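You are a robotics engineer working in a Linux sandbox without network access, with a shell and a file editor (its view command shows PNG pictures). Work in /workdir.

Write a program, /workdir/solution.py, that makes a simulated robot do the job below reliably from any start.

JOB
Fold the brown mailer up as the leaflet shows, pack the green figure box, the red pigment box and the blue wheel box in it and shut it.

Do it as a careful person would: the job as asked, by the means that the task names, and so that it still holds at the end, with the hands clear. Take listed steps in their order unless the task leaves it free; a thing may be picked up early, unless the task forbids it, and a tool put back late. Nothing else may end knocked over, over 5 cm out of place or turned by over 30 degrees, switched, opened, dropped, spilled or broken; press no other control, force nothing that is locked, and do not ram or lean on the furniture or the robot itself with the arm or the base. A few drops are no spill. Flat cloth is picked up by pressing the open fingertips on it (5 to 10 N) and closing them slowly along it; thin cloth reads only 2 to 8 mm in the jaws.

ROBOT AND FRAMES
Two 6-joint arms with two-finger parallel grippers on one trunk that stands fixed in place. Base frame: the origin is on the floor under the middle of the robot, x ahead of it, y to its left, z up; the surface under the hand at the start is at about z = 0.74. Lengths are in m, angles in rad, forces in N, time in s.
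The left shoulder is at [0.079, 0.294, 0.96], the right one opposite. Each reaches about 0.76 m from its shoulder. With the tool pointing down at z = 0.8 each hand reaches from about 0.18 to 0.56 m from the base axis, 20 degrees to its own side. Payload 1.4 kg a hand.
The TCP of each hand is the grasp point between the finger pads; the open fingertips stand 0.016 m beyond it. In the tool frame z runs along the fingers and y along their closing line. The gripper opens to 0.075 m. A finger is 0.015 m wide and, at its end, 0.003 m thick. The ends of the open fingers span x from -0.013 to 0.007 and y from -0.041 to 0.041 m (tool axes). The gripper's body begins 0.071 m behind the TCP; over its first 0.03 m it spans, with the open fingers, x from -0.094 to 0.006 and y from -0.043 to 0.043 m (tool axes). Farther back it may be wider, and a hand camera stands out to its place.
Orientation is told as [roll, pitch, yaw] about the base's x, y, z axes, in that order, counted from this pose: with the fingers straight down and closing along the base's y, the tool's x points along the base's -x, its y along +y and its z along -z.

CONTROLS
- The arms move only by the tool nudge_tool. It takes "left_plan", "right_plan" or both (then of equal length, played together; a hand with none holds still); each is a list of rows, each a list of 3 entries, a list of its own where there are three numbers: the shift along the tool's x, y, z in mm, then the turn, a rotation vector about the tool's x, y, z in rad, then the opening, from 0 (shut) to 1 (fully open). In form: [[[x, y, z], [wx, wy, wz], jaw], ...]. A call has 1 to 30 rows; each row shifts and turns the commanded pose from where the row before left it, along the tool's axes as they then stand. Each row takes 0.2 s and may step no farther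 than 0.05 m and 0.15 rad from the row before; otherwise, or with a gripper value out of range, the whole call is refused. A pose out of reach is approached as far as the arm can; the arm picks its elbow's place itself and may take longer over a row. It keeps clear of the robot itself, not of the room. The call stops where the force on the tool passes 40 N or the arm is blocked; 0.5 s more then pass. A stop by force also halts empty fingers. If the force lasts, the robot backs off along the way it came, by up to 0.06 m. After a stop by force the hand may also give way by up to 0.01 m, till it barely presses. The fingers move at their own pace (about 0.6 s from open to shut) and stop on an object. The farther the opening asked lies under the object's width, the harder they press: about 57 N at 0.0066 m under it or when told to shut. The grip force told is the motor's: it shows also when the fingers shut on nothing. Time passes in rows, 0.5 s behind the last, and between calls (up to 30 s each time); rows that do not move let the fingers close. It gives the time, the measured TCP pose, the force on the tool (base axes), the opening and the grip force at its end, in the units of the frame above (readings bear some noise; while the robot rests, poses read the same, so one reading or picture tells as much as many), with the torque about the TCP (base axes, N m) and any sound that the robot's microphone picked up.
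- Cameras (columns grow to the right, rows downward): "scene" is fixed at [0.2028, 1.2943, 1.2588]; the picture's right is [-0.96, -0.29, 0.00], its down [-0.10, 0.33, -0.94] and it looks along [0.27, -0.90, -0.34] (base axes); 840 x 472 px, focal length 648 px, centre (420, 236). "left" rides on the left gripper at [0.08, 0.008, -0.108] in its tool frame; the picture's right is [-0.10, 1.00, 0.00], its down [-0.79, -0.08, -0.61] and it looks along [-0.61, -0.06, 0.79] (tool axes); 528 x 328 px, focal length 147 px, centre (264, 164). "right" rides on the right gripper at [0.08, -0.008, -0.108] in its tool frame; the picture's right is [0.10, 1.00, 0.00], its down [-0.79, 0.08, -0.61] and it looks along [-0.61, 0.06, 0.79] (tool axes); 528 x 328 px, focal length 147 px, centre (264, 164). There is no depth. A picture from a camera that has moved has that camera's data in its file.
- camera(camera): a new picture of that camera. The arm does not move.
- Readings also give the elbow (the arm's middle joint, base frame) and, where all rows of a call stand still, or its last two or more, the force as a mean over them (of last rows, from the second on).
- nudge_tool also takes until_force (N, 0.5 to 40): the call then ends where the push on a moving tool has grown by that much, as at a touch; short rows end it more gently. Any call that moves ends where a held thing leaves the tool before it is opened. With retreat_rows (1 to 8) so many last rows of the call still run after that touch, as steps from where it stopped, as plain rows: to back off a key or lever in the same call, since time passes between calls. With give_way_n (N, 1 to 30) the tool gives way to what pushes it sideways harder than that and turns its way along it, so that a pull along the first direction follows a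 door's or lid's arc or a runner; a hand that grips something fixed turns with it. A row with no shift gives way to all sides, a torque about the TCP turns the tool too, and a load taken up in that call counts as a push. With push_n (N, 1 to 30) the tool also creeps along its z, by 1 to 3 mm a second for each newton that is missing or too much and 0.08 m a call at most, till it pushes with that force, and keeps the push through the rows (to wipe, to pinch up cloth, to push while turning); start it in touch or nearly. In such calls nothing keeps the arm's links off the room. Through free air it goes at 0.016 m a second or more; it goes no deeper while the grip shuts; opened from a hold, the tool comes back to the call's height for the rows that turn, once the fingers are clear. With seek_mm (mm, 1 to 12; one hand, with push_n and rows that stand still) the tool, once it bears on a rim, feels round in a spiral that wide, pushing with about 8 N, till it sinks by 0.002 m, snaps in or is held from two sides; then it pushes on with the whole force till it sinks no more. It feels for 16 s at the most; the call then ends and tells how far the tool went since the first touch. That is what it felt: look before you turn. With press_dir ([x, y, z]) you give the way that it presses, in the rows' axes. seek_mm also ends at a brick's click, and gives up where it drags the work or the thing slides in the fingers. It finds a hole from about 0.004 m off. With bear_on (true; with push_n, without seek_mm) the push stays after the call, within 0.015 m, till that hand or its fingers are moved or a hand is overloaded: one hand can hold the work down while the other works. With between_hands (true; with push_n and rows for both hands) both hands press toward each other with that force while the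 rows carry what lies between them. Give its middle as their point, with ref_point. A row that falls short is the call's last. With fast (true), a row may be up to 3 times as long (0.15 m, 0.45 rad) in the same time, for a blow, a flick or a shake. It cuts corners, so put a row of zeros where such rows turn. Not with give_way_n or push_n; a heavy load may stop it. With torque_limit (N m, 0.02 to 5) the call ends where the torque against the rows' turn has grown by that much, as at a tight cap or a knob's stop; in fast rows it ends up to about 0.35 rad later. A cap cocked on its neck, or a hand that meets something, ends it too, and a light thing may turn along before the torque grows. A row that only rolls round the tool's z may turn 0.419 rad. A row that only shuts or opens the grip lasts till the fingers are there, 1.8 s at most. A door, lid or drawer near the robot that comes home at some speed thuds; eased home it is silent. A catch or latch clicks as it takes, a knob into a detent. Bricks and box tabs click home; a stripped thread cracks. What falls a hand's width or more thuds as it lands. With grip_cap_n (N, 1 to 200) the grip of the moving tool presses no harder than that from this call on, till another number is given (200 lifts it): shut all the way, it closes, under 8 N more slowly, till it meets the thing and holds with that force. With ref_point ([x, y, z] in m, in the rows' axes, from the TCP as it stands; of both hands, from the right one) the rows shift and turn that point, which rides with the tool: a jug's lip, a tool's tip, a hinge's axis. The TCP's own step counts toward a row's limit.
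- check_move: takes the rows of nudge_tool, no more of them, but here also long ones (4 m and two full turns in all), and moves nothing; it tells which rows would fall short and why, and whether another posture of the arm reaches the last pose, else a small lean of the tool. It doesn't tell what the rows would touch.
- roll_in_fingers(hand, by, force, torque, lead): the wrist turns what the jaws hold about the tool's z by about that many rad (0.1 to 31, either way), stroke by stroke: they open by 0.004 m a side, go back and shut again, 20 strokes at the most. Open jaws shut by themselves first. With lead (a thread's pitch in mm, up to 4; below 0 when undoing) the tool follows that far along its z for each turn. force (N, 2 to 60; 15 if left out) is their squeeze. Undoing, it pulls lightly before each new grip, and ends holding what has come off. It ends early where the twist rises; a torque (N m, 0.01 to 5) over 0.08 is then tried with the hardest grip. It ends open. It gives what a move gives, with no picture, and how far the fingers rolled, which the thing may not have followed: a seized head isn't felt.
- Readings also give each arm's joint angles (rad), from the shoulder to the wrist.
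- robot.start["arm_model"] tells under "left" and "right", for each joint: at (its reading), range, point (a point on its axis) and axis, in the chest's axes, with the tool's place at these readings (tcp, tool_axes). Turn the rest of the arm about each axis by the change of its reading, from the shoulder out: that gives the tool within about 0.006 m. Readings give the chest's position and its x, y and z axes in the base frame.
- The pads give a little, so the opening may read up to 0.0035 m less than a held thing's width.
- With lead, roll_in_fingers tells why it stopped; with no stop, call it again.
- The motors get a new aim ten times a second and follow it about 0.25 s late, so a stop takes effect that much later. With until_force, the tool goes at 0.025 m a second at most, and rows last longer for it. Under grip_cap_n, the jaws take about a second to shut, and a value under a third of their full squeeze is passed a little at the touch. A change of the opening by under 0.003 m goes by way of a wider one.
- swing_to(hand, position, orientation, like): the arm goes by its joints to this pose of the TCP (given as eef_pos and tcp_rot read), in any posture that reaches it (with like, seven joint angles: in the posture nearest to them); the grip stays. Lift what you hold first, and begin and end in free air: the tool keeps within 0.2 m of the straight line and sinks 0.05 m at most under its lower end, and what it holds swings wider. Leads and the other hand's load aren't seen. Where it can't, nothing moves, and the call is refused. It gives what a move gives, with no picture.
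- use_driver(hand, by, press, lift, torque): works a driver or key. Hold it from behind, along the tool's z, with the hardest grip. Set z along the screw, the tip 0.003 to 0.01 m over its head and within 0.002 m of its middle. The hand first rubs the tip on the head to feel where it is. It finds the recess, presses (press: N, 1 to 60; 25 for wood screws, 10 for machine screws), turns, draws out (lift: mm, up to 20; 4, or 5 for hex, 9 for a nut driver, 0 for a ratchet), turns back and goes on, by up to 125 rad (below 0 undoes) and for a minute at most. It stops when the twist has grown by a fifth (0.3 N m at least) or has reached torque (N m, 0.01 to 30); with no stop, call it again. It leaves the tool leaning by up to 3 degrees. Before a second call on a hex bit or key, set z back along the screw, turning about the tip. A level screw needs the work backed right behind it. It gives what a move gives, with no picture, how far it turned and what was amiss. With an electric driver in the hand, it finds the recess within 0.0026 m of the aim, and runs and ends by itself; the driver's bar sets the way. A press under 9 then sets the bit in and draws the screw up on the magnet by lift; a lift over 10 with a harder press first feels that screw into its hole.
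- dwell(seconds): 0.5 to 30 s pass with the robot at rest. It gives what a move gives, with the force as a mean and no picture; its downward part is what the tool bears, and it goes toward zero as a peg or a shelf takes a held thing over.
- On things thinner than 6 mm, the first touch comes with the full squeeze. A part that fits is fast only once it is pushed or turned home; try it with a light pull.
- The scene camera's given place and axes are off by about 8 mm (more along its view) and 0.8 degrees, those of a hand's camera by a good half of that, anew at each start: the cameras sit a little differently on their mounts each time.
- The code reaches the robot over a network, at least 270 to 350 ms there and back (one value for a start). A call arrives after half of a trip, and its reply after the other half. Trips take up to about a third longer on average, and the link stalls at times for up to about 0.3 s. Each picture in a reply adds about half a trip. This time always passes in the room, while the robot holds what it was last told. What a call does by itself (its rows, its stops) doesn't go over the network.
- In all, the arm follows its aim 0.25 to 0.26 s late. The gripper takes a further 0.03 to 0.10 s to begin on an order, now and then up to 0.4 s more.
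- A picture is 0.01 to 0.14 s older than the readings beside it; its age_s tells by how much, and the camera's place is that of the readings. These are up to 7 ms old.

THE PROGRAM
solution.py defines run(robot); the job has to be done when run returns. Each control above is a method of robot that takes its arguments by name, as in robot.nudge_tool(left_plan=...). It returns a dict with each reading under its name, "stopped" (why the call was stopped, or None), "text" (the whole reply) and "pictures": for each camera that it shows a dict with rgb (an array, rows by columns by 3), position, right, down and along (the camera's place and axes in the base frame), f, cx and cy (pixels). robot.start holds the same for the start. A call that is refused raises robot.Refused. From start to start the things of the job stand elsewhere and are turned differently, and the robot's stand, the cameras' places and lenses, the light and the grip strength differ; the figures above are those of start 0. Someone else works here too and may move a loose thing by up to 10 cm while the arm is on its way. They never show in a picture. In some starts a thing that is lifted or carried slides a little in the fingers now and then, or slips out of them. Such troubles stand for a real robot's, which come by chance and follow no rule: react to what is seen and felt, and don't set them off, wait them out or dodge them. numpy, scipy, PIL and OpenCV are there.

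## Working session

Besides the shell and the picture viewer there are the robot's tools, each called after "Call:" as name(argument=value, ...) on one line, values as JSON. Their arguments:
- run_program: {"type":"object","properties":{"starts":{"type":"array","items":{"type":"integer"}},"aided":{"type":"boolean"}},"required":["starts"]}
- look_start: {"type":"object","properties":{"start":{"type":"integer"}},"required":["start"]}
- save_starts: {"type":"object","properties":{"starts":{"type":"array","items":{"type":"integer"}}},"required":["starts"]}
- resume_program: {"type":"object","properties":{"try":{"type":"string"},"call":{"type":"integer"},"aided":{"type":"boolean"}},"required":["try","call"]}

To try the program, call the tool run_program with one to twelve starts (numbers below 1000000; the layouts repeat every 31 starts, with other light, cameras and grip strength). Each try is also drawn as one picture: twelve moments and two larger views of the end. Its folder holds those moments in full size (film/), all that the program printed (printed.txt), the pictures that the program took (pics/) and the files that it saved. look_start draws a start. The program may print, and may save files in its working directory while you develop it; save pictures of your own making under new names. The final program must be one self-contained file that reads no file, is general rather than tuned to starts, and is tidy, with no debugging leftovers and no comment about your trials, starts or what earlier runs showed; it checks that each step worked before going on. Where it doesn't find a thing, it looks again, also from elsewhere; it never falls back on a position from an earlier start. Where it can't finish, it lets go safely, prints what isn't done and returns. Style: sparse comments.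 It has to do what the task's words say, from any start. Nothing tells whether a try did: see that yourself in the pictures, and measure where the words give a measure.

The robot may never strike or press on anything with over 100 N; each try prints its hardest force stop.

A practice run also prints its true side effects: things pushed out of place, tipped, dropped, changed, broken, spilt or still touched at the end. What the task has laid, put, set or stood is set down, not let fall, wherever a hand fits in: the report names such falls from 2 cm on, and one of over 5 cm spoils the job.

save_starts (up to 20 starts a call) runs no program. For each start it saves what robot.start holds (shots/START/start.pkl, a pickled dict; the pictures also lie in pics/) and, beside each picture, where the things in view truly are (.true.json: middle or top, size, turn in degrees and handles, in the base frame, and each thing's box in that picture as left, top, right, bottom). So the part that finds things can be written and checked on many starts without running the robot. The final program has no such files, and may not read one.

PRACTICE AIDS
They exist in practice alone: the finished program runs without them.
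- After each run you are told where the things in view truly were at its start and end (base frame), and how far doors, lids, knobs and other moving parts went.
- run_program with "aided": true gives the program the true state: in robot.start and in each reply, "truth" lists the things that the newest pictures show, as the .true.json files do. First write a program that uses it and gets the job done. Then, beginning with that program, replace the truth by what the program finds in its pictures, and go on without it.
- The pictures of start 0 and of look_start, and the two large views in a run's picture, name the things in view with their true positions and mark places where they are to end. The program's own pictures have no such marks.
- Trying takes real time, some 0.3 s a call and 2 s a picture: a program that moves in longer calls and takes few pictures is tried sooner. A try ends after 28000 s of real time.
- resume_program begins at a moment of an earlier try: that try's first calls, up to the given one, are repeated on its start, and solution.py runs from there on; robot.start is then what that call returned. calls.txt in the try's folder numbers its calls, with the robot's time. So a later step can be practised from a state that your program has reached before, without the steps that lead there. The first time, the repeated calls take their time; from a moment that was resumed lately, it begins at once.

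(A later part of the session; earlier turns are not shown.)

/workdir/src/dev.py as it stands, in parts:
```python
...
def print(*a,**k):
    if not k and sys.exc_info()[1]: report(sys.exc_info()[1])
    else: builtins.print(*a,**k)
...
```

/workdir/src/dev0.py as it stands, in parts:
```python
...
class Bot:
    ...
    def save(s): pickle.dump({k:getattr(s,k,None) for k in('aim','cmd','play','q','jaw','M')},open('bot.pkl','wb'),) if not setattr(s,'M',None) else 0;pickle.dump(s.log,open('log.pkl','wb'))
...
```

Call:
run_program(starts=[142,143,144,145,146,147,148,149,150,151])

```text
start 142: the program ran to its end; ended at 1147 s after 507 calls; force stops 0; side effects: none; picture: runs/133_start142/film.png
truly, at the start (base frame, m): brown mailer middle [0.407, 0.125, 0.741], turned -76.0 degrees; green figure box middle [0.35, -0.336, 0.748], turned 32.0 degrees; brown mailer inside top [0.41, 0.126, 0.743], turned -76.0 degrees; red pigment box middle [0.553, -0.177, 0.748], turned 48.0 degrees; blue wheel box middle [0.476, -0.298, 0.748], turned -15.0 degrees; brown mailer front wall middle [0.312, 0.102, 0.741], turned to 0.0 degrees (shut 90.0, open 0.0); brown mailer right front ear middle [0.343, -0.022, 0.741], turned to -0.0 degrees (shut 90.0, open 0.0); brown mailer right outer wall middle [0.44, -0.011, 0.741], turned to 0.0 degrees (shut 90.0, open 0.0); brown mailer left front ear middle [0.282, 0.226, 0.741], turned to -0.0 degrees (shut 90.0, open 0.0); brown mailer right wall top middle [0.449, -0.05, 0.741], turned to 0.0 degrees (shut 90.0, open 0.0); brown mailer left outer wall middle [0.373, 0.261, 0.741], turned to 0.0 degrees (shut 90.0, open 0.0); brown mailer back wall middle [0.502, 0.148, 0.741], turned to -0.0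 degrees (shut 90.0, open 0.0); brown mailer right inner wall middle [0.459, -0.088, 0.741], turned to 0.0 degrees (shut 90.0, open 0.0); brown mailer right back ear middle [0.531, 0.024, 0.741], turned to 0.0 degrees (shut 90.0, open 0.0); brown mailer left wall top middle [0.364, 0.3, 0.741], turned to 0.0 degrees (shut 90.0, open 0.0); brown mailer left back ear middle [0.47, 0.272, 0.741], turned to 0.0 degrees (shut 90.0, open 0.0)
truly, at the end (base frame, m): brown mailer right wall top middle [0.411, -0.096, 0.815], turned to 87.9 degrees (shut 90.0, open 0.0); brown mailer right outer wall middle [0.411, -0.099, 0.778], turned to 89.6 degrees (shut 90.0, open 0.0); brown mailer right inner wall middle [0.411, -0.092, 0.779], turned to 91.6 degrees (shut 90.0, open 0.0); brown mailer left wall top middle [0.408, 0.104, 0.815], turned to 87.6 degrees (shut 90.0, open 0.0); brown mailer left outer wall middle [0.408, 0.108, 0.778], turned to 89.6 degrees (shut 90.0, open 0.0); brown mailer left lid wing middle [0.41, 0.096, 0.785], turned to 89.2 degrees (shut 90.0, open 0.0); brown mailer left inner wall middle [0.408, 0.1, 0.779], turned to 91.8 degrees (shut 90.0, open 0.0); brown mailer lid middle [0.41, 0.004, 0.812], turned to 91.2 degrees (shut 90.0, open 0.0); brown mailer front wall middle [0.348, 0.003, 0.778], turned to 89.4 degrees (shut 90.0, open 0.0)
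truly, parts that move: brown mailer front wall turns from 90 (shut) to 0 (open) degrees: 0 at the start, 0 to 89.4 on the way, 89.4 at the end; brown mailer right front ear turns from 90 (shut) to 0 (open) degrees: -0 at the start, -0 to 167.9 on the way, 89.6 at the end; brown mailer right outer wall turns from 90 (shut) to 0 (open) degrees: 0 at the start, 0 to 89.9 on the way, 89.6 at the end; brown mailer left front ear turns from 90 (shut) to 0 (open) degrees: -0 at the start, -0 to 167.8 on the way, 89.6 at the end; brown mailer right wall top turns from 90 (shut) to 0 (open) degrees: 0 at the start, 0 to 98.4 on the way, 87.9 at the end; brown mailer left outer wall turns from 90 (shut) to 0 (open) degrees: 0 at the start, -0.1 to 90.2 on the way, 89.6 at the end; brown mailer back wall turns from 90 (shut) to 0 (open) degrees: -0 at the start, -0.1 to 148.8 on the way, 90.9 at the end; brown mailer right inner wall turns from 90 (shut) to 0 (open) degrees: 0 at the start, 0 to 109.2 on the way, 91.6 at the end
The mailer is folded, packed and shut.

start 143: the program ran to its end; ended at 1330 s after 576 calls; force stops 0; side effects: none; picture: runs/133_start143/film.png
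truly, at the start (base frame, m): brown mailer middle [0.36, 0.139, 0.741], turned -102.0 degrees; green figure box middle [0.52, -0.138, 0.748], turned 83.0 degrees; brown mailer inside top [0.364, 0.138, 0.743], turned -102.0 degrees; red pigment box middle [0.424, -0.199, 0.748], turned -90.0 degrees; blue wheel box middle [0.563, -0.333, 0.748], turned 3.0 degrees; brown mailer right inner wall middle [0.315, -0.075, 0.741], turned to 0.0 degrees (shut 90.0, open 0.0); brown mailer right wall top middle [0.323, -0.037, 0.741], turned to 0.0 degrees (shut 90.0, open 0.0); brown mailer front wall middle [0.265, 0.159, 0.741], turned to 0.0 degrees (shut 90.0, open 0.0); brown mailer right outer wall middle [0.332, 0.002, 0.741], turned to 0.0 degrees (shut 90.0, open 0.0); brown mailer right back ear middle [0.429, -0.005, 0.741], turned to 0.0 degrees (shut 90.0, open 0.0); brown mailer right front ear middle [0.239, 0.034, 0.741], turned to -0.0 degrees (shut 90.0, open 0.0); brown mailer left front ear middle [0.292, 0.284, 0.741], turned to -0.0 degrees (shut 90.0, open 0.0); brown mailer back wall middle [0.456, 0.119, 0.741], turned to -0.0 degrees (shut 90.0, open 0.0); brown mailer left outer wall middle [0.389, 0.276, 0.741], turned to 0.0 degrees (shut 90.0, open 0.0); brown mailer right lid wing middle [0.526, -0.017, 0.741], turned to 0.0 degrees (shut 90.0, open 0.0); brown mailer left wall top middle [0.397, 0.315, 0.741], turned to 0.0 degrees (shut 90.0, open 0.0)
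truly, at the end (base frame, m): brown mailer right wall top middle [0.421, -0.107, 0.815], turned to 89.5 degrees (shut 90.0, open 0.0); brown mailer right outer wall middle [0.421, -0.111, 0.778], turned to 89.6 degrees (shut 90.0, open 0.0); brown mailer right inner wall middle [0.422, -0.104, 0.779], turned to 89.9 degrees (shut 90.0, open 0.0); brown mailer left wall top middle [0.428, 0.093, 0.815], turned to 88.4 degrees (shut 90.0, open 0.0); brown mailer lid middle [0.425, -0.007, 0.812], turned to 91.1 degrees (shut 90.0, open 0.0); brown mailer left outer wall middle [0.428, 0.096, 0.778], turned to 89.6 degrees (shut 90.0, open 0.0); brown mailer left lid wing middle [0.429, 0.085, 0.785], turned to 89.2 degrees (shut 90.0, open 0.0); brown mailer left inner wall middle [0.428, 0.089, 0.779], turned to 91.1 degrees (shut 90.0, open 0.0); brown mailer front wall middle [0.363, -0.005, 0.778], turned to 89.3 degrees (shut 90.0, open 0.0)
truly, parts that move: brown mailer right inner wall turns from 90 (shut) to 0 (open) degrees: 0 at the start, 0 to 104.6 on the way, 89.9 at the end; brown mailer right wall top turns from 90 (shut) to 0 (open) degrees: 0 at the start, 0 to 98 on the way, 89.5 at the end; brown mailer front wall turns from 90 (shut) to 0 (open) degrees: 0 at the start, 0 to 89.3 on the way, 89.3 at the end; brown mailer right outer wall turns from 90 (shut) to 0 (open) degrees: 0 at the start, -0.1 to 90 on the way, 89.6 at the end; brown mailer right back ear turns from 90 (shut) to 0 (open) degrees: 0 at the start, -30.9 to 162.1 on the way, 89.6 at the end; brown mailer right front ear turns from 90 (shut) to 0 (open) degrees: -0 at the start, -0 to 169.4 on the way, 89.6 at the end; brown mailer left front ear turns from 90 (shut) to 0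 (open) degrees: -0 at the start, -0 to 169.2 on the way, 89.6 at the end; brown mailer back wall turns from 90 (shut) to 0 (open) degrees: -0 at the start, -0.1 to 148.9 on the way, 91 at the end
Could not fold and lock the right side: the left back ear does not stay folded
The mailer is folded, packed and shut.

start 144: the program ran to its end; ended at 1204 s after 506 calls; force stops 0; side effects: none; picture: runs/133_start144/film.png
truly, at the start (base frame, m): brown mailer middle [0.358, 0.223, 0.741], turned -98.0 degrees; green figure box middle [0.555, -0.284, 0.748], turned 132.0 degrees; brown mailer inside top [0.362, 0.223, 0.743], turned -98.0 degrees; red pigment box middle [0.691, -0.257, 0.748], turned 48.0 degrees; blue wheel box middle [0.301, -0.092, 0.748], turned -89.0 degrees; brown mailer right outer wall middle [0.339, 0.084, 0.741], turned to 0.0 degrees (shut 90.0, open 0.0); brown mailer right front ear middle [0.245, 0.11, 0.741], turned to -0.0 degrees (shut 90.0, open 0.0); brown mailer right wall top middle [0.334, 0.045, 0.741], turned to 0.0 degrees (shut 90.0, open 0.0); brown mailer right inner wall middle [0.328, 0.006, 0.741], turned to 0.0 degrees (shut 90.0, open 0.0); brown mailer right back ear middle [0.436, 0.083, 0.741], turned to 0.0 degrees (shut 90.0, open 0.0); brown mailer front wall middle [0.261, 0.237, 0.741], turned to 0.0 degrees (shut 90.0, open 0.0); brown mailer back wall middle [0.455, 0.21, 0.741], turned to -0.0 degrees (shut 90.0, open 0.0); brown mailer right lid wing middle [0.535, 0.078, 0.741], turned to 0.0 degrees (shut 90.0, open 0.0); brown mailer lid middle [0.551, 0.196, 0.741], turned to -0.0 degrees (shut 90.0, open 0.0); brown mailer left front ear middle [0.28, 0.363, 0.741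], turned to -0.0 degrees (shut 90.0, open 0.0); brown mailer left outer wall middle [0.377, 0.362, 0.741], turned to 0.0 degrees (shut 90.0, open 0.0)
truly, at the end (base frame, m): brown mailer right wall top middle [0.416, -0.101, 0.815], turned to 88.1 degrees (shut 90.0, open 0.0); brown mailer right outer wall middle [0.416, -0.104, 0.778], turned to 89.6 degrees (shut 90.0, open 0.0); brown mailer right inner wall middle [0.416, -0.097, 0.779], turned to 91.3 degrees (shut 90.0, open 0.0); brown mailer left wall top middle [0.418, 0.099, 0.815], turned to 87.0 degrees (shut 90.0, open 0.0); brown mailer lid middle [0.417, -0.001, 0.812], turned to 90.9 degrees (shut 90.0, open 0.0); brown mailer left outer wall middle [0.418, 0.103, 0.778], turned to 89.6 degrees (shut 90.0, open 0.0); brown mailer left lid wing middle [0.419, 0.091, 0.785], turned to 89.2 degrees (shut 90.0, open 0.0); brown mailer left inner wall middle [0.418, 0.095, 0.779], turned to 92.4 degrees (shut 90.0, open 0.0); brown mailer front wall middle [0.355, 0.0, 0.778], turned to 89.3 degrees (shut 90.0, open 0.0)
truly, parts that move: brown mailer right outer wall turns from 90 (shut) to 0 (open) degrees: 0 at the start, 0 to 90.3 on the way, 89.6 at the end; brown mailer right front ear turns from 90 (shut) to 0 (open) degrees: -0 at the start, -0 to 168.3 on the way, 89.6 at the end; brown mailer right wall top turns from 90 (shut) to 0 (open) degrees: 0 at the start, 0 to 90.3 on the way, 88.1 at the end; brown mailer right inner wall turns from 90 (shut) to 0 (open) degrees: 0 at the start, 0 to 112.3 on the way, 91.3 at the end; brown mailer right back ear turns from 90 (shut) to 0 (open) degrees: 0 at the start, -28.4 to 167.1 on the way, 89.6 at the end; brown mailer front wall turns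 from 90 (shut) to 0 (open) degrees: 0 at the start, 0 to 91.2 on the way, 89.3 at the end; brown mailer back wall turns from 90 (shut) to 0 (open) degrees: -0 at the start, -0.1 to 148.2 on the way, 91 at the end; brown mailer right lid wing turns from 90 (shut) to 0 (open) degrees: 0 at the start, -9.9 to 155.8 on the way, 89.2 at the end
The mailer is folded, packed and shut.

start 145: the program ran to its end; ended at 1170 s after 501 calls; force stops 0; side effects: none; picture: runs/133_start145/film.png
truly, at the start (base frame, m): brown mailer middle [0.433, 0.253, 0.741], turned -86.0 degrees; green figure box middle [0.36, -0.09, 0.748], turned -18.0 degrees; brown mailer inside top [0.437, 0.253, 0.743], turned -86.0 degrees; red pigment box middle [0.724, -0.081, 0.748], turned 67.0 degrees; blue wheel box middle [0.598, -0.004, 0.748], turned -85.0 degrees; brown mailer front wall middle [0.335, 0.246, 0.741], turned to 0.0 degrees (shut 90.0, open 0.0); brown mailer right front ear middle [0.346, 0.118, 0.741], turned to -0.0 degrees (shut 90.0, open 0.0); brown mailer right outer wall middle [0.443, 0.113, 0.741], turned to 0.0 degrees (shut 90.0, open 0.0); brown mailer left front ear middle [0.327, 0.373, 0.741], turned to -0.0 degrees (shut 90.0, open 0.0); brown mailer right wall top middle [0.446, 0.073, 0.741], turned to 0.0 degrees (shut 90.0, open 0.0); brown mailer back wall middle [0.531, 0.26, 0.741], turned to -0.0 degrees (shut 90.0, open 0.0); brown mailer right inner wall middle [0.449, 0.034, 0.741], turned to 0.0 degrees (shut 90.0, open 0.0); brown mailer left outer wall middle [0.423, 0.392, 0.741], turned to 0.0 degrees (shut 90.0, open 0.0); brown mailer right back ear middle [0.538, 0.132, 0.741], turned to 0.0 degrees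 (shut 90.0, open 0.0); brown mailer left wall top middle [0.42, 0.432, 0.741], turned to 0.0 degrees (shut 90.0, open 0.0); brown mailer left back ear middle [0.52, 0.387, 0.741], turned to 0.0 degrees (shut 90.0, open 0.0)
truly, at the end (base frame, m): brown mailer right wall top middle [0.414, -0.1, 0.815], turned to 85.2 degrees (shut 90.0, open 0.0); brown mailer right outer wall middle [0.414, -0.104, 0.778], turned to 89.6 degrees (shut 90.0, open 0.0); brown mailer right inner wall middle [0.415, -0.097, 0.779], turned to 94.2 degrees (shut 90.0, open 0.0); brown mailer left wall top middle [0.419, 0.1, 0.815], turned to 84.5 degrees (shut 90.0, open 0.0); brown mailer left outer wall middle [0.419, 0.103, 0.778], turned to 89.7 degrees (shut 90.0, open 0.0); brown mailer lid middle [0.417, 0.0, 0.812], turned to 91.1 degrees (shut 90.0, open 0.0); brown mailer left lid wing middle [0.42, 0.092, 0.785], turned to 89.2 degrees (shut 90.0, open 0.0); brown mailer left inner wall middle [0.419, 0.096, 0.779], turned to 94.9 degrees (shut 90.0, open 0.0); brown mailer front wall middle [0.355, 0.001, 0.778], turned to 89.3 degrees (shut 90.0, open 0.0)
truly, parts that move: brown mailer front wall turns from 90 (shut) to 0 (open) degrees: 0 at the start, -0.5 to 90.6 on the way, 89.3 at the end; brown mailer right front ear turns from 90 (shut) to 0 (open) degrees: -0 at the start, -0 to 166.4 on the way, 89.6 at the end; brown mailer right outer wall turns from 90 (shut) to 0 (open) degrees: 0 at the start, 0 to 90 on the way, 89.6 at the end; brown mailer left front ear turns from 90 (shut) to 0 (open) degrees: -0 at the start, -0 to 165.6 on the way, 89.6 at the end; brown mailer right wall top turns from 90 (shut) to 0 (open) degrees: 0 at the start, -0.1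 to 87.3 on the way, 85.2 at the end; brown mailer back wall turns from 90 (shut) to 0 (open) degrees: -0 at the start, -0.2 to 147.9 on the way, 91 at the end; brown mailer right inner wall turns from 90 (shut) to 0 (open) degrees: 0 at the start, 0 to 111.4 on the way, 94.2 at the end; brown mailer left outer wall turns from 90 (shut) to 0 (open) degrees: 0 at the start, 0 to 90.3 on the way, 89.7 at the end
The mailer is folded, packed and shut.

start 146: the program ran to its end; ended at 1499 s after 650 calls; force stops 0; side effects: none; picture: runs/133_start146/film.png
truly, at the start (base frame, m): brown mailer middle [0.312, 0.254, 0.741], turned -76.0 degrees; green figure box middle [0.289, -0.174, 0.748], turned -166.0 degrees; brown mailer inside top [0.316, 0.255, 0.743], turned -76.0 degrees; red pigment box middle [0.491, -0.006, 0.748], turned -97.0 degrees; blue wheel box middle [0.471, -0.116, 0.748], turned 28.0 degrees; brown mailer back wall middle [0.407, 0.278, 0.741], turned to -0.0 degrees (shut 90.0, open 0.0); brown mailer left back ear middle [0.373, 0.402, 0.741], turned to 0.0 degrees (shut 90.0, open 0.0); brown mailer left outer wall middle [0.277, 0.389, 0.741], turned to 0.0 degrees (shut 90.0, open 0.0); brown mailer lid middle [0.5, 0.302, 0.741], turned to -0.0 degrees (shut 90.0, open 0.0); brown mailer left lid wing middle [0.47, 0.418, 0.741], turned to 0.0 degrees (shut 90.0, open 0.0); brown mailer left wall top middle [0.267, 0.428, 0.741], turned to 0.0 degrees (shut 90.0, open 0.0); brown mailer right back ear middle [0.437, 0.154, 0.741], turned to 0.0 degrees (shut 90.0, open 0.0); brown mailer front wall middle [0.217, 0.23, 0.741], turned to 0.0 degrees (shut 90.0, open 0.0); brown mailer left front ear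 middle [0.186, 0.353, 0.741], turned to -0.0 degrees (shut 90.0, open 0.0); brown mailer left inner wall middle [0.257, 0.466, 0.741], turned to 0.0 degrees (shut 90.0, open 0.0); brown mailer right outer wall middle [0.347, 0.118, 0.741], turned to 0.0 degrees (shut 90.0, open 0.0)
truly, at the end (base frame, m): brown mailer right wall top middle [0.419, -0.109, 0.815], turned to 86.0 degrees (shut 90.0, open 0.0); brown mailer right outer wall middle [0.419, -0.113, 0.778], turned to 89.6 degrees (shut 90.0, open 0.0); brown mailer right inner wall middle [0.419, -0.106, 0.779], turned to 93.4 degrees (shut 90.0, open 0.0); brown mailer left wall top middle [0.418, 0.091, 0.815], turned to 85.5 degrees (shut 90.0, open 0.0); brown mailer left outer wall middle [0.418, 0.094, 0.778], turned to 89.6 degrees (shut 90.0, open 0.0); brown mailer left lid wing middle [0.419, 0.083, 0.785], turned to 89.2 degrees (shut 90.0, open 0.0); brown mailer left inner wall middle [0.418, 0.087, 0.779], turned to 93.9 degrees (shut 90.0, open 0.0); brown mailer lid middle [0.418, -0.009, 0.812], turned to 91.1 degrees (shut 90.0, open 0.0); brown mailer front wall middle [0.356, -0.01, 0.778], turned to 89.3 degrees (shut 90.0, open 0.0); brown mailer tuck flap middle [0.359, -0.01, 0.777], turned to 88.6 degrees (shut 90.0, open 0.0)
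truly, parts that move: brown mailer back wall turns from 90 (shut) to 0 (open) degrees: -0 at the start, -0.1 to 148 on the way, 91 at the end; brown mailer left back ear turns from 90 (shut) to 0 (open) degrees: 0 at the start, -11.1 to 122 on the way, 89.5 at the end; brown mailer left outer wall turns from 90 (shut) to 0 (open) degrees: 0 at the start, -0.1 to 90.4 on the way, 89.6 at the end; brown mailer lid turns from 90 (shut) to 0 (open) degrees: -0 at the start, -58.6 to 93.5 on the way, 91.1 at the end; brown mailer left lid wing turns from 90 (shut) to 0 (open) degrees: 0 at the start, 0 to 156.8 on the way, 89.2 at the end; brown mailer left wall top turns from 90 (shut) to 0 (open) degrees: 0 at the start, 0 to 88.4 on the way, 85.5 at the end; brown mailer right back ear turns from 90 (shut) to 0 (open) degrees: 0 at the start, -27.9 to 159.4 on the way, 89.6 at the end; brown mailer front wall turns from 90 (shut) to 0 (open) degrees: 0 at the start, 0 to 89.3 on the way, 89.3 at the end
Could not move the boxes aside: not found: green figure box
The mailer is folded, packed and shut.

start 147: the program ran to its end; ended at 1210 s after 512 calls; force stops 0; side effects: none; picture: runs/133_start147/film.png
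truly, at the start (base frame, m): brown mailer middle [0.464, 0.271, 0.741], turned -92.0 degrees; green figure box middle [0.59, -0.211, 0.748], turned 144.0 degrees; brown mailer inside top [0.468, 0.271, 0.743], turned -92.0 degrees; red pigment box middle [0.468, -0.083, 0.748], turned -7.0 degrees; blue wheel box middle [0.719, -0.093, 0.748], turned -29.0 degrees; brown mailer right front ear middle [0.362, 0.147, 0.741], turned to -0.0 degrees (shut 90.0, open 0.0); brown mailer front wall middle [0.366, 0.275, 0.741], turned to 0.0 degrees (shut 90.0, open 0.0); brown mailer right outer wall middle [0.459, 0.131, 0.741], turned to 0.0 degrees (shut 90.0, open 0.0); brown mailer right wall top middle [0.457, 0.091, 0.741], turned to 0.0 degrees (shut 90.0, open 0.0); brown mailer right inner wall middle [0.456, 0.052, 0.741], turned to 0.0 degrees (shut 90.0, open 0.0); brown mailer right back ear middle [0.556, 0.14, 0.741], turned to 0.0 degrees (shut 90.0, open 0.0); brown mailer left front ear middle [0.372, 0.402, 0.741], turned to -0.0 degrees (shut 90.0, open 0.0); brown mailer back wall middle [0.562, 0.267, 0.741], turned to -0.0 degrees (shut 90.0, open 0.0); brown mailer left outer wall middle [0.469, 0.411, 0.741], turned to 0.0 degrees (shut 90.0, open 0.0); brown mailer left wall top middle [0.47, 0.451, 0.741], turned to 0.0 degrees (shut 90.0, open 0.0); brown mailer left back ear middle [0.565, 0.395, 0.741], turned to 0.0 degrees (shut 90.0, open 0.0)
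truly, at the end (base frame, m): brown mailer right wall top middle [0.42, -0.109, 0.815], turned to 85.7 degrees (shut 90.0, open 0.0); brown mailer right outer wall middle [0.42, -0.112, 0.778], turned to 89.6 degrees (shut 90.0, open 0.0); brown mailer right inner wall middle [0.42, -0.105, 0.779], turned to 93.7 degrees (shut 90.0, open 0.0); brown mailer left wall top middle [0.421, 0.091, 0.815], turned to 83.7 degrees (shut 90.0, open 0.0); brown mailer lid middle [0.421, -0.009, 0.812], turned to 91.1 degrees (shut 90.0, open 0.0); brown mailer left outer wall middle [0.421, 0.095, 0.778], turned to 89.7 degrees (shut 90.0, open 0.0); brown mailer left lid wing middle [0.423, 0.083, 0.785], turned to 89.2 degrees (shut 90.0, open 0.0); brown mailer left inner wall middle [0.421, 0.087, 0.779], turned to 95.7 degrees (shut 90.0, open 0.0); brown mailer front wall middle [0.359, -0.008, 0.778], turned to 89.3 degrees (shut 90.0, open 0.0)
truly, parts that move: brown mailer right front ear turns from 90 (shut) to 0 (open) degrees: -0 at the start, -0 to 168.7 on the way, 89.7 at the end; brown mailer front wall turns from 90 (shut) to 0 (open) degrees: 0 at the start, 0 to 90 on the way, 89.3 at the end; brown mailer right outer wall turns from 90 (shut) to 0 (open) degrees: 0 at the start, 0 to 90.3 on the way, 89.6 at the end; brown mailer right wall top turns from 90 (shut) to 0 (open) degrees: 0 at the start, -0.4 to 99 on the way, 85.7 at the end; brown mailer right inner wall turns from 90 (shut) to 0 (open) degrees: 0 at the start, 0 to 103.4 on the way, 93.7 at the end; brown mailer right back ear turns from 90 (shut) to 0 (open) degrees: 0 at the start, -27.9 to 163 on the way, 89.6 at the end; brown mailer left front ear turns from 90 (shut) to 0 (open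) degrees: -0 at the start, -0 to 168.3 on the way, 89.6 at the end; brown mailer back wall turns from 90 (shut) to 0 (open) degrees: -0 at the start, -0.1 to 147.9 on the way, 91 at the end
The mailer is folded, packed and shut.

start 148: the program ran to its end; ended at 1173 s after 494 calls; force stops 0; side effects: none; picture: runs/133_start148/film.png
truly, at the start (base frame, m): brown mailer middle [0.441, 0.189, 0.741], turned -103.0 degrees; green figure box middle [0.339, -0.196, 0.748], turned -14.0 degrees; brown mailer inside top [0.445, 0.188, 0.743], turned -103.0 degrees; red pigment box middle [0.528, -0.259, 0.748], turned -118.0 degrees; blue wheel box middle [0.561, -0.109, 0.748], turned 110.0 degrees; brown mailer front wall middle [0.345, 0.21, 0.741], turned to 0.0 degrees (shut 90.0, open 0.0); brown mailer right front ear middle [0.319, 0.085, 0.741], turned to -0.0 degrees (shut 90.0, open 0.0); brown mailer right outer wall middle [0.411, 0.052, 0.741], turned to 0.0 degrees (shut 90.0, open 0.0); brown mailer right inner wall middle [0.393, -0.025, 0.741], turned to 0.0 degrees (shut 90.0, open 0.0); brown mailer right wall top middle [0.402, 0.013, 0.741], turned to 0.0 degrees (shut 90.0, open 0.0); brown mailer left front ear middle [0.374, 0.334, 0.741], turned to -0.0 degrees (shut 90.0, open 0.0); brown mailer back wall middle [0.537, 0.168, 0.741], turned to -0.0 degrees (shut 90.0, open 0.0); brown mailer right back ear middle [0.508, 0.043, 0.741], turned to 0.0 degrees (shut 90.0, open 0.0); brown mailer left outer wall middle [0.471, 0.326, 0.741], turned to 0.0 degrees (shut 90.0, open 0.0); brown mailer left wall top middle [0.48, 0.365, 0.741], turned to 0.0 degrees (shut 90.0, open 0.0); brown mailer left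 back ear middle [0.563, 0.293, 0.741], turned to 0.0 degrees (shut 90.0, open 0.0)
truly, at the end (base frame, m): brown mailer right wall top middle [0.43, -0.092, 0.815], turned to 88.7 degrees (shut 90.0, open 0.0); brown mailer right outer wall middle [0.43, -0.095, 0.778], turned to 89.6 degrees (shut 90.0, open 0.0); brown mailer right inner wall middle [0.429, -0.088, 0.779], turned to 90.7 degrees (shut 90.0, open 0.0); brown mailer left wall top middle [0.424, 0.109, 0.815], turned to 88.1 degrees (shut 90.0, open 0.0); brown mailer left outer wall middle [0.424, 0.112, 0.778], turned to 89.6 degrees (shut 90.0, open 0.0); brown mailer lid middle [0.429, 0.009, 0.812], turned to 92.1 degrees (shut 90.0, open 0.0); brown mailer left lid wing middle [0.427, 0.101, 0.785], turned to 89.2 degrees (shut 90.0, open 0.0); brown mailer left inner wall middle [0.425, 0.105, 0.779], turned to 91.3 degrees (shut 90.0, open 0.0); brown mailer front wall middle [0.366, 0.007, 0.778], turned to 90.4 degrees (shut 90.0, open 0.0); brown mailer back wall middle [0.488, 0.01, 0.778], turned to 90.0 degrees (shut 90.0, open 0.0)
truly, parts that move: brown mailer front wall turns from 90 (shut) to 0 (open) degrees: 0 at the start, 0 to 90.4 on the way, 90.4 at the end; brown mailer right front ear turns from 90 (shut) to 0 (open) degrees: -0 at the start, -0 to 167.5 on the way, 89.6 at the end; brown mailer right outer wall turns from 90 (shut) to 0 (open) degrees: 0 at the start, 0 to 90.1 on the way, 89.6 at the end; brown mailer right inner wall turns from 90 (shut) to 0 (open) degrees: 0 at the start, 0 to 110.9 on the way, 90.7 at the end; brown mailer right wall top turns from 90 (shut) to 0 (open) degrees: 0 at the start, 0 to 98.6 on the way, 88.7 at the end; brown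 mailer left front ear turns from 90 (shut) to 0 (open) degrees: -0 at the start, -0 to 168.2 on the way, 89.6 at the end; brown mailer back wall turns from 90 (shut) to 0 (open) degrees: -0 at the start, -0.1 to 148 on the way, 90 at the end; brown mailer right back ear turns from 90 (shut) to 0 (open) degrees: 0 at the start, -28.1 to 164.2 on the way, 89.6 at the end
The mailer is folded, packed and shut.

start 149: the program ran to its end; ended at 1187 s after 503 calls; force stops 0; side effects: none; picture: runs/133_start149/film.png
truly, at the start (base frame, m): brown mailer middle [0.322, 0.229, 0.741], turned -81.0 degrees; green figure box middle [0.294, -0.288, 0.748], turned -105.0 degrees; brown mailer inside top [0.326, 0.229, 0.743], turned -81.0 degrees; red pigment box middle [0.38, -0.129, 0.748], turned -90.0 degrees; blue wheel box middle [0.543, -0.213, 0.748], turned 150.0 degrees; brown mailer right outer wall middle [0.344, 0.09, 0.741], turned to 0.0 degrees (shut 90.0, open 0.0); brown mailer right front ear middle [0.247, 0.088, 0.741], turned to -0.0 degrees (shut 90.0, open 0.0); brown mailer right wall top middle [0.35, 0.051, 0.741], turned to 0.0 degrees (shut 90.0, open 0.0); brown mailer right inner wall middle [0.356, 0.012, 0.741], turned to 0.0 degrees (shut 90.0, open 0.0); brown mailer front wall middle [0.226, 0.214, 0.741], turned to 0.0 degrees (shut 90.0, open 0.0); brown mailer right back ear middle [0.438, 0.118, 0.741], turned to 0.0 degrees (shut 90.0, open 0.0); brown mailer back wall middle [0.419, 0.244, 0.741], turned to -0.0 degrees (shut 90.0, open 0.0); brown mailer right lid wing middle [0.533, 0.141, 0.741], turned to 0.0 degrees (shut 90.0, open 0.0); brown mailer left front ear middle [0.207, 0.34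, 0.741], turned to -0.0 degrees (shut 90.0, open 0.0); brown mailer left outer wall middle [0.301, 0.367, 0.741], turned to 0.0 degrees (shut 90.0, open 0.0); brown mailer lid middle [0.514, 0.259, 0.741], turned to -0.0 degrees (shut 90.0, open 0.0)
truly, at the end (base frame, m): brown mailer right wall top middle [0.429, -0.095, 0.815], turned to 84.9 degrees (shut 90.0, open 0.0); brown mailer right outer wall middle [0.429, -0.098, 0.778], turned to 89.6 degrees (shut 90.0, open 0.0); brown mailer right inner wall middle [0.429, -0.091, 0.779], turned to 94.5 degrees (shut 90.0, open 0.0); brown mailer left wall top middle [0.436, 0.105, 0.815], turned to 80.9 degrees (shut 90.0, open 0.0); brown mailer lid middle [0.433, 0.005, 0.812], turned to 91.5 degrees (shut 90.0, open 0.0); brown mailer left outer wall middle [0.436, 0.109, 0.778], turned to 89.7 degrees (shut 90.0, open 0.0); brown mailer left lid wing middle [0.437, 0.097, 0.785], turned to 89.2 degrees (shut 90.0, open 0.0); brown mailer left inner wall middle [0.436, 0.101, 0.78], turned to 98.5 degrees (shut 90.0, open 0.0); brown mailer front wall middle [0.371, 0.007, 0.778], turned to 89.7 degrees (shut 90.0, open 0.0)
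truly, parts that move: brown mailer right outer wall turns from 90 (shut) to 0 (open) degrees: 0 at the start, 0 to 90 on the way, 89.6 at the end; brown mailer right front ear turns from 90 (shut) to 0 (open) degrees: -0 at the start, -0 to 167.6 on the way, 89.6 at the end; brown mailer right wall top turns from 90 (shut) to 0 (open) degrees: 0 at the start, 0 to 86.6 on the way, 84.9 at the end; brown mailer right inner wall turns from 90 (shut) to 0 (open) degrees: 0 at the start, 0 to 110.5 on the way, 94.5 at the end; brown mailer front wall turns from 90 (shut) to 0 (open) degrees: 0 at the start, 0 to 89.7 on the way, 89.7 at the end; brown mailer right back ear turns from 90 (shut) to 0 (open) degrees: 0 at the start, -27.4 to 168.9 on the way, 89.6 at the end; brown mailer back wall turns from 90 (shut) to 0 (open) degrees: -0 at the start, -0.1 to 147.8 on the way, 90.6 at the end; brown mailer right lid wing turns from 90 (shut) to 0 (open) degrees: 0 at the start, -10.3 to 155.4 on the way, 89.2 at the end
The mailer is folded, packed and shut.

start 150: the program ran to its end; ended at 1142 s after 481 calls; force stops 0; side effects: none; picture: runs/133_start150/film.png
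truly, at the start (base frame, m): brown mailer middle [0.42, 0.134, 0.741], turned -91.0 degrees; green figure box middle [0.544, -0.091, 0.748], turned -75.0 degrees; brown mailer inside top [0.424, 0.134, 0.743], turned -91.0 degrees; red pigment box middle [0.266, -0.082, 0.748], turned -80.0 degrees; blue wheel box middle [0.561, -0.29, 0.748], turned -114.0 degrees; brown mailer front wall middle [0.322, 0.135, 0.741], turned to 0.0 degrees (shut 90.0, open 0.0); brown mailer right front ear middle [0.322, 0.007, 0.741], turned to -0.0 degrees (shut 90.0, open 0.0); brown mailer right inner wall middle [0.417, -0.085, 0.741], turned to 0.0 degrees (shut 90.0, open 0.0); brown mailer right outer wall middle [0.418, -0.006, 0.741], turned to 0.0 degrees (shut 90.0, open 0.0); brown mailer right wall top middle [0.418, -0.046, 0.741], turned to 0.0 degrees (shut 90.0, open 0.0); brown mailer left front ear middle [0.325, 0.263, 0.741], turned to -0.0 degrees (shut 90.0, open 0.0); brown mailer back wall middle [0.518, 0.133, 0.741], turned to -0.0 degrees (shut 90.0, open 0.0); brown mailer left outer wall middle [0.422, 0.274, 0.741], turned to 0.0 degrees (shut 90.0, open 0.0); brown mailer right back ear middle [0.515, 0.005, 0.741], turned to 0.0 degrees (shut 90.0, open 0.0); brown mailer left wall top middle [0.422, 0.314, 0.741], turned to 0.0 degrees (shut 90.0, open 0.0); brown mailer left back ear middle [0.518, 0.26, 0.741], turned to 0.0 degrees (shut 90.0, open 0.0)
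truly, at the end (base frame, m): brown mailer right wall top middle [0.43, -0.086, 0.815], turned to 82.9 degrees (shut 90.0, open 0.0); brown mailer right outer wall middle [0.43, -0.089, 0.778], turned to 89.7 degrees (shut 90.0, open 0.0); brown mailer right inner wall middle [0.43, -0.082, 0.779], turned to 96.5 degrees (shut 90.0, open 0.0); brown mailer left wall top middle [0.427, 0.115, 0.815], turned to 83.5 degrees (shut 90.0, open 0.0); brown mailer left outer wall middle [0.427, 0.118, 0.778], turned to 89.7 degrees (shut 90.0, open 0.0); brown mailer left lid wing middle [0.429, 0.107, 0.785], turned to 89.2 degrees (shut 90.0, open 0.0); brown mailer left inner wall middle [0.427, 0.111, 0.779], turned to 95.9 degrees (shut 90.0, open 0.0); brown mailer lid middle [0.429, 0.014, 0.812], turned to 91.3 degrees (shut 90.0, open 0.0); brown mailer front wall middle [0.367, 0.014, 0.778], turned to 89.5 degrees (shut 90.0, open 0.0); brown mailer tuck flap middle [0.37, 0.014, 0.777], turned to 88.3 degrees (shut 90.0, open 0.0)
truly, parts that move: brown mailer front wall turns from 90 (shut) to 0 (open) degrees: 0 at the start, 0 to 89.5 on the way, 89.5 at the end; brown mailer right front ear turns from 90 (shut) to 0 (open) degrees: -0 at the start, -0 to 167.4 on the way, 89.6 at the end; brown mailer right inner wall turns from 90 (shut) to 0 (open) degrees: 0 at the start, 0 to 112.1 on the way, 96.5 at the end; brown mailer right outer wall turns from 90 (shut) to 0 (open) degrees: 0 at the start, 0 to 90.1 on the way, 89.7 at the end; brown mailer right wall top turns from 90 (shut) to 0 (open) degrees: 0 at the start, 0 to 84.6 on the way, 82.9 at the end; brown mailer left front ear turns from 90 (shut) to 0 (open) degrees: -0 at the start, -0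 to 167.8 on the way, 89.6 at the end; brown mailer back wall turns from 90 (shut) to 0 (open) degrees: -0 at the start, -0.1 to 147.2 on the way, 90.8 at the end; brown mailer left outer wall turns from 90 (shut) to 0 (open) degrees: 0 at the start, 0 to 90.3 on the way, 89.7 at the end
The mailer is folded, packed and shut.

start 151: the program ran to its end; ended at 1489 s after 670 calls; force stops 0; side effects: none; picture: runs/133_start151/film.png
truly, at the start (base frame, m): brown mailer middle [0.486, 0.202, 0.741], turned 28.0 degrees; green figure box middle [0.233, -0.131, 0.748], turned -81.0 degrees; brown mailer inside top [0.484, 0.205, 0.743], turned 28.0 degrees; red pigment box middle [0.399, -0.124, 0.748], turned -113.0 degrees; blue wheel box middle [0.503, -0.235, 0.748], turned 105.0 degrees; brown mailer left inner wall middle [0.293, 0.097, 0.741], turned to 0.0 degrees (shut 90.0, open 0.0); brown mailer left wall top middle [0.327, 0.116, 0.741], turned to 0.0 degrees (shut 90.0, open 0.0); brown mailer left front ear middle [0.419, 0.056, 0.741], turned to -0.0 degrees (shut 90.0, open 0.0); brown mailer left outer wall middle [0.363, 0.135, 0.741], turned to 0.0 degrees (shut 90.0, open 0.0); brown mailer left back ear middle [0.327, 0.226, 0.741], turned to 0.0 degrees (shut 90.0, open 0.0); brown mailer left lid wing middle [0.288, 0.316, 0.741], turned to 0.0 degrees (shut 90.0, open 0.0); brown mailer back wall middle [0.439, 0.288, 0.741], turned to -0.0 degrees (shut 90.0, open 0.0); brown mailer front wall middle [0.532, 0.116, 0.741], turned to 0.0 degrees (shut 90.0, open 0.0); brown mailer lid middle [0.393, 0.373, 0.741], turned to -0.0 degrees (shut 90.0, open 0.0)
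truly, at the end (base frame, m): brown mailer right wall top middle [0.423, -0.099, 0.815], turned to 89.1 degrees (shut 90.0, open 0.0); brown mailer right outer wall middle [0.423, -0.103, 0.778], turned to 89.6 degrees (shut 90.0, open 0.0); brown mailer right inner wall middle [0.423, -0.096, 0.779], turned to 90.3 degrees (shut 90.0, open 0.0); brown mailer left wall top middle [0.425, 0.101, 0.815], turned to 88.0 degrees (shut 90.0, open 0.0); brown mailer lid middle [0.424, 0.001, 0.812], turned to 91.1 degrees (shut 90.0, open 0.0); brown mailer left outer wall middle [0.425, 0.104, 0.778], turned to 89.6 degrees (shut 90.0, open 0.0); brown mailer left lid wing middle [0.426, 0.093, 0.785], turned to 89.2 degrees (shut 90.0, open 0.0); brown mailer left inner wall middle [0.425, 0.097, 0.779], turned to 91.5 degrees (shut 90.0, open 0.0); brown mailer front wall middle [0.362, 0.001, 0.778], turned to 89.3 degrees (shut 90.0, open 0.0)
truly, parts that move: brown mailer left inner wall turns from 90 (shut) to 0 (open) degrees: 0 at the start, 0 to 109.6 on the way, 91.5 at the end; brown mailer left wall top turns from 90 (shut) to 0 (open) degrees: 0 at the start, 0 to 90.3 on the way, 88 at the end; brown mailer left front ear turns from 90 (shut) to 0 (open) degrees: -0 at the start, -0 to 165.7 on the way, 89.6 at the end; brown mailer left outer wall turns from 90 (shut) to 0 (open) degrees: 0 at the start, 0 to 90.4 on the way, 89.6 at the end; brown mailer left back ear turns from 90 (shut) to 0 (open) degrees: 0 at the start, -11.9 to 121.4 on the way, 89.5 at the end; brown mailer left lid wing turns from 90 (shut) to 0 (open) degrees: 0 at the start, 0 to 156.2 on the way, 89.2 at the end; brown mailer back wall turns from 90 (shut) to 0 (open) degrees: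 -0 at the start, -0.1 to 147.6 on the way, 91 at the end; brown mailer front wall turns from 90 (shut) to 0 (open) degrees: 0 at the start, 0 to 89.3 on the way, 89.3 at the end
The mailer is folded, packed and shut.
```

```bash
cd /workdir; cp solution.py bak/solution_133.py; python - <<'E'
from PIL import Image, ImageDraw
import glob,json,numpy as np
W=Image.new('RGB',(1500,4*230))
for k,s in enumerate(range(142,152)):
    d=f'runs/133_start{s}'
    R=sorted(glob.glob(d+'/pics/*right.png'));S=sorted(glob.glob(d+'/pics/*scene.png'))
    nums={int(f.split('/')[-1][:3]) for f in S}
    alone=[f for f in R if not {int(f.split('/')[-1][:3])+j for j in (1,2,-1,-2)}&nums]
    a=Image.open(alone[-1]).convert('RGB').crop((134,20,394,220)).resize((300,230),Image.LANCZOS)
    b=Image.open(S[-1]).convert('RGB').crop((330,150,570,334)).resize((300,230),Image.LANCZOS)
    ImageDraw.Draw(a).text((4,4),str(s),fill='yellow')
    W.paste(a,((k%5)*300,(k//5)*460));W.paste(b,((k%5)*300,(k//5)*460+230))
W.save('v/a.png')
E
grep -il "thud\|crack" runs/133*/calls.txt runs/133*/printed.txt; head -3 runs/133_start142/calls.txt; ls runs/133_start142
```

```text
1 0.9 s swing_to
2 1.9 s swing_to
3 4.4 s nudge_tool
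calls.txt
film
film.png
pics
printed.txt
solution.py
```

View /workdir/v/a.png

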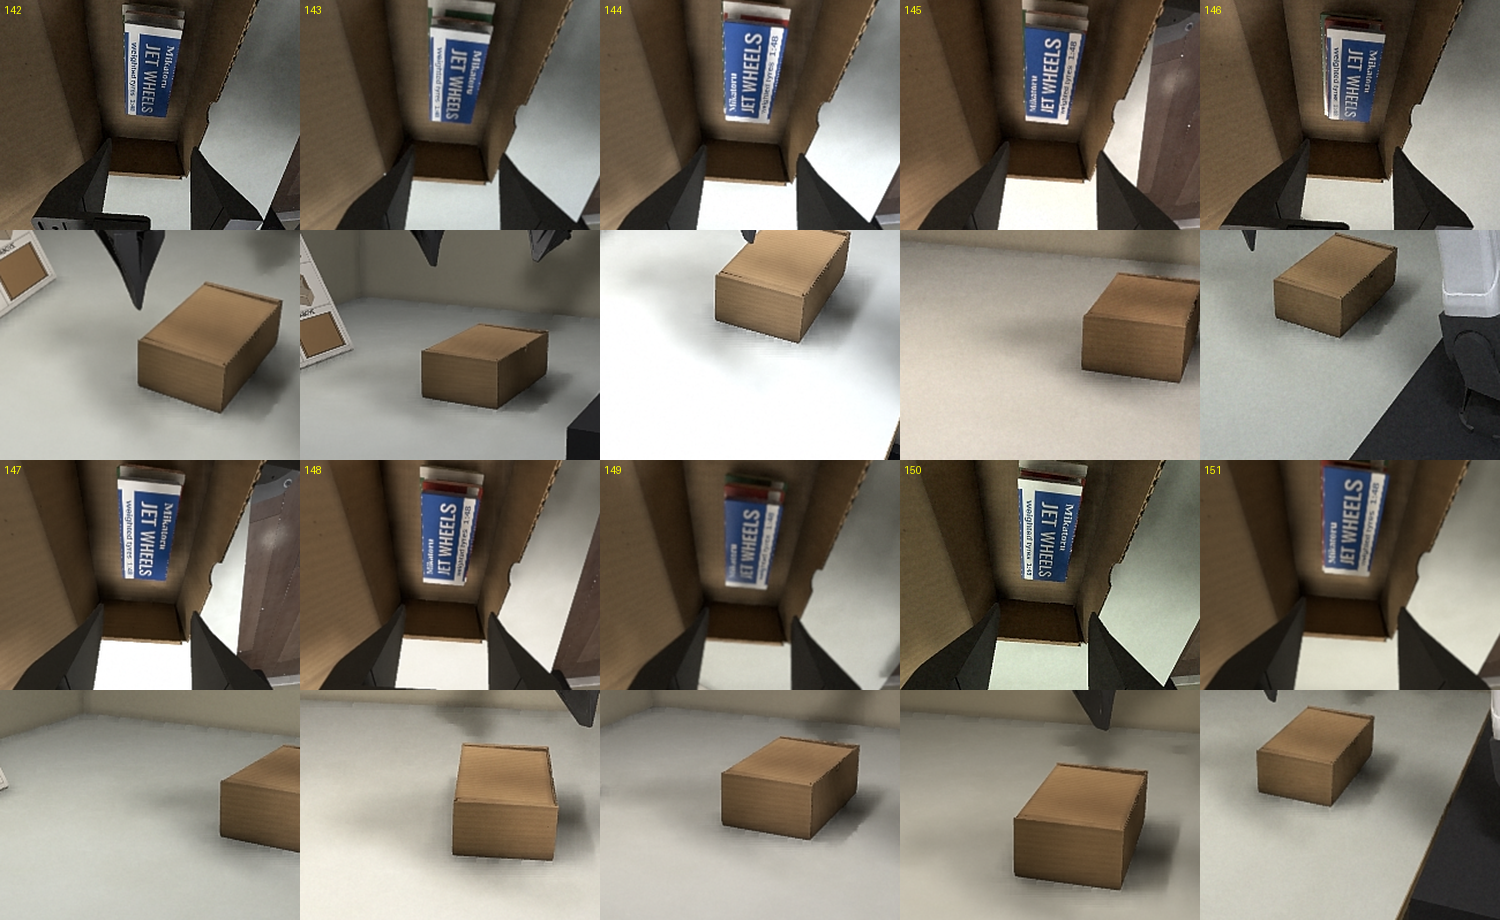

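```bash
cd /workdir && python - <<'E'
from PIL import Image, ImageDraw
import glob
W=Image.new('RGB',(1440,3*203))
for k,s in enumerate(range(142,152)):
    a=Image.open(sorted(glob.glob(f'runs/133_start{s}/film/*.png'))[-1]).convert('RGB').resize((360,203),Image.LANCZOS)
    ImageDraw.Draw(a).text((4,4),str(s),fill='yellow');W.paste(a,((k%4)*360,(k//4)*203))
W.save('v/a.png')
R=[f for f in sorted(glob.glob('runs/133_start146/pics/*right.png')) if 30<int(f.split('/')[-1][:3])<190]
print([f.split('/')[-1][:3] for f in R])
W=Image.new('RGB',(1440,4*149))
for k,f in enumerate(R[:24]):
    a=Image.open(f).convert('RGB').resize((240,149),Image.LANCZOS);ImageDraw.Draw(a).text((4,4),f.split('/')[-1][:3],fill='yellow');W.paste(a,((k%6)*240,(k//6)*149))
W.save('v/b.png')
E
awk '/^BOXES|^BOX_H/{print} /^def box_colour/,/^def find_blank/' src/see.py | head -70
```

```text
['031', '033', '037', '039', '044', '047', '050', '054', '058', '061', '071', '074', '077', '080', '083', '086', '089', '095', '098', '101', '104', '107', '110', '113', '119', '122', '125', '128', '131', '134', '136', '142', '145', '148', '151', '154', '157', '162', '181']
BOXES = {"green figure box": (100, 55), "red pigment box": (90, 50), "blue wheel box": (80, 46)}
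BOX_HEIGHT = 16
def box_colour(name, colour, strength=1.0):
    r, g, b = np.moveaxis(colour, -1, 0) / strength
    tests = {"green": (g - r > 0.14) & (g - b > 0.09), "red": r - g > 0.22 + 1.7 * np.abs(g - b),
             "blue": (b - r > 0.25) & (b - g > 0.15)}
    return tests[name.split()[0]] & (colour.max(-1) > -1.5)


def footprint(place, size, margin=0.0):
    corners = vec((1, 1), (-1, 1), (-1, -1), (1, -1)) * (vec(*size) / 2 + margin) / 1000
    return place[:2] + corners @ rot("z", place[2])[:2, :2].T


def find_box(view, name, strength=1.0):
    """A box's place (x, y, yaw) if the view shows the whole of it lying on the table, else None."""
    size, cell, corner = vec(*BOXES[name]), 0.0015, vec(0.12, -0.52)
    grid = np.stack(np.meshgrid(np.arange(500), np.arange(600)), -1) * cell + corner
    pixels = view.project(np.dstack([grid, np.full(grid.shape[:2], TABLE + BOX_HEIGHT / 1000)]))
    coloured = view.sample(np.float32(box_colour(name, view.log, strength) & (view.hidden == 0)), pixels) > 0.5
    coloured = cv2.morphologyEx(np.uint8(coloured), cv2.MORPH_CLOSE, cv2.getStructuringElement(cv2.MORPH_ELLIPSE, (15, 15)))
    found = []
    for contour in cv2.findContours(coloured, cv2.RETR_EXTERNAL, cv2.CHAIN_APPROX_SIMPLE)[0]:
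        if cv2.contourArea(contour) * (cell * 1000) ** 2 > 0.4 * size.prod():
            top = cv2.convexHull(contour)[:, 0] * cell + corner
            bottom = view.p[:2] + (top - view.p[:2]) * (view.p[2] - TABLE) / (view.p[2] - TABLE - BOX_HEIGHT / 1000)
            area, both = cv2.intersectConvexConvex(np.float32(top * 1000), np.float32(bottom * 1000))
            if area > 0:
                centre, sides, yaw = cv2.minAreaRect(both)
                misfit = np.abs(sorted(sides, reverse=True) - size + 3).max()
                found.append((misfit, centre[0] / 1000, centre[1] / 1000, yaw - 90 * (sides[0] < sides[1])))
    if found and min(found)[0] < 17:
        return vec(*min(found)[1:])
    # Glare can wash the colour out.
    return find_box(view, name, strength * 0.67) if strength > 0.5 else None
```

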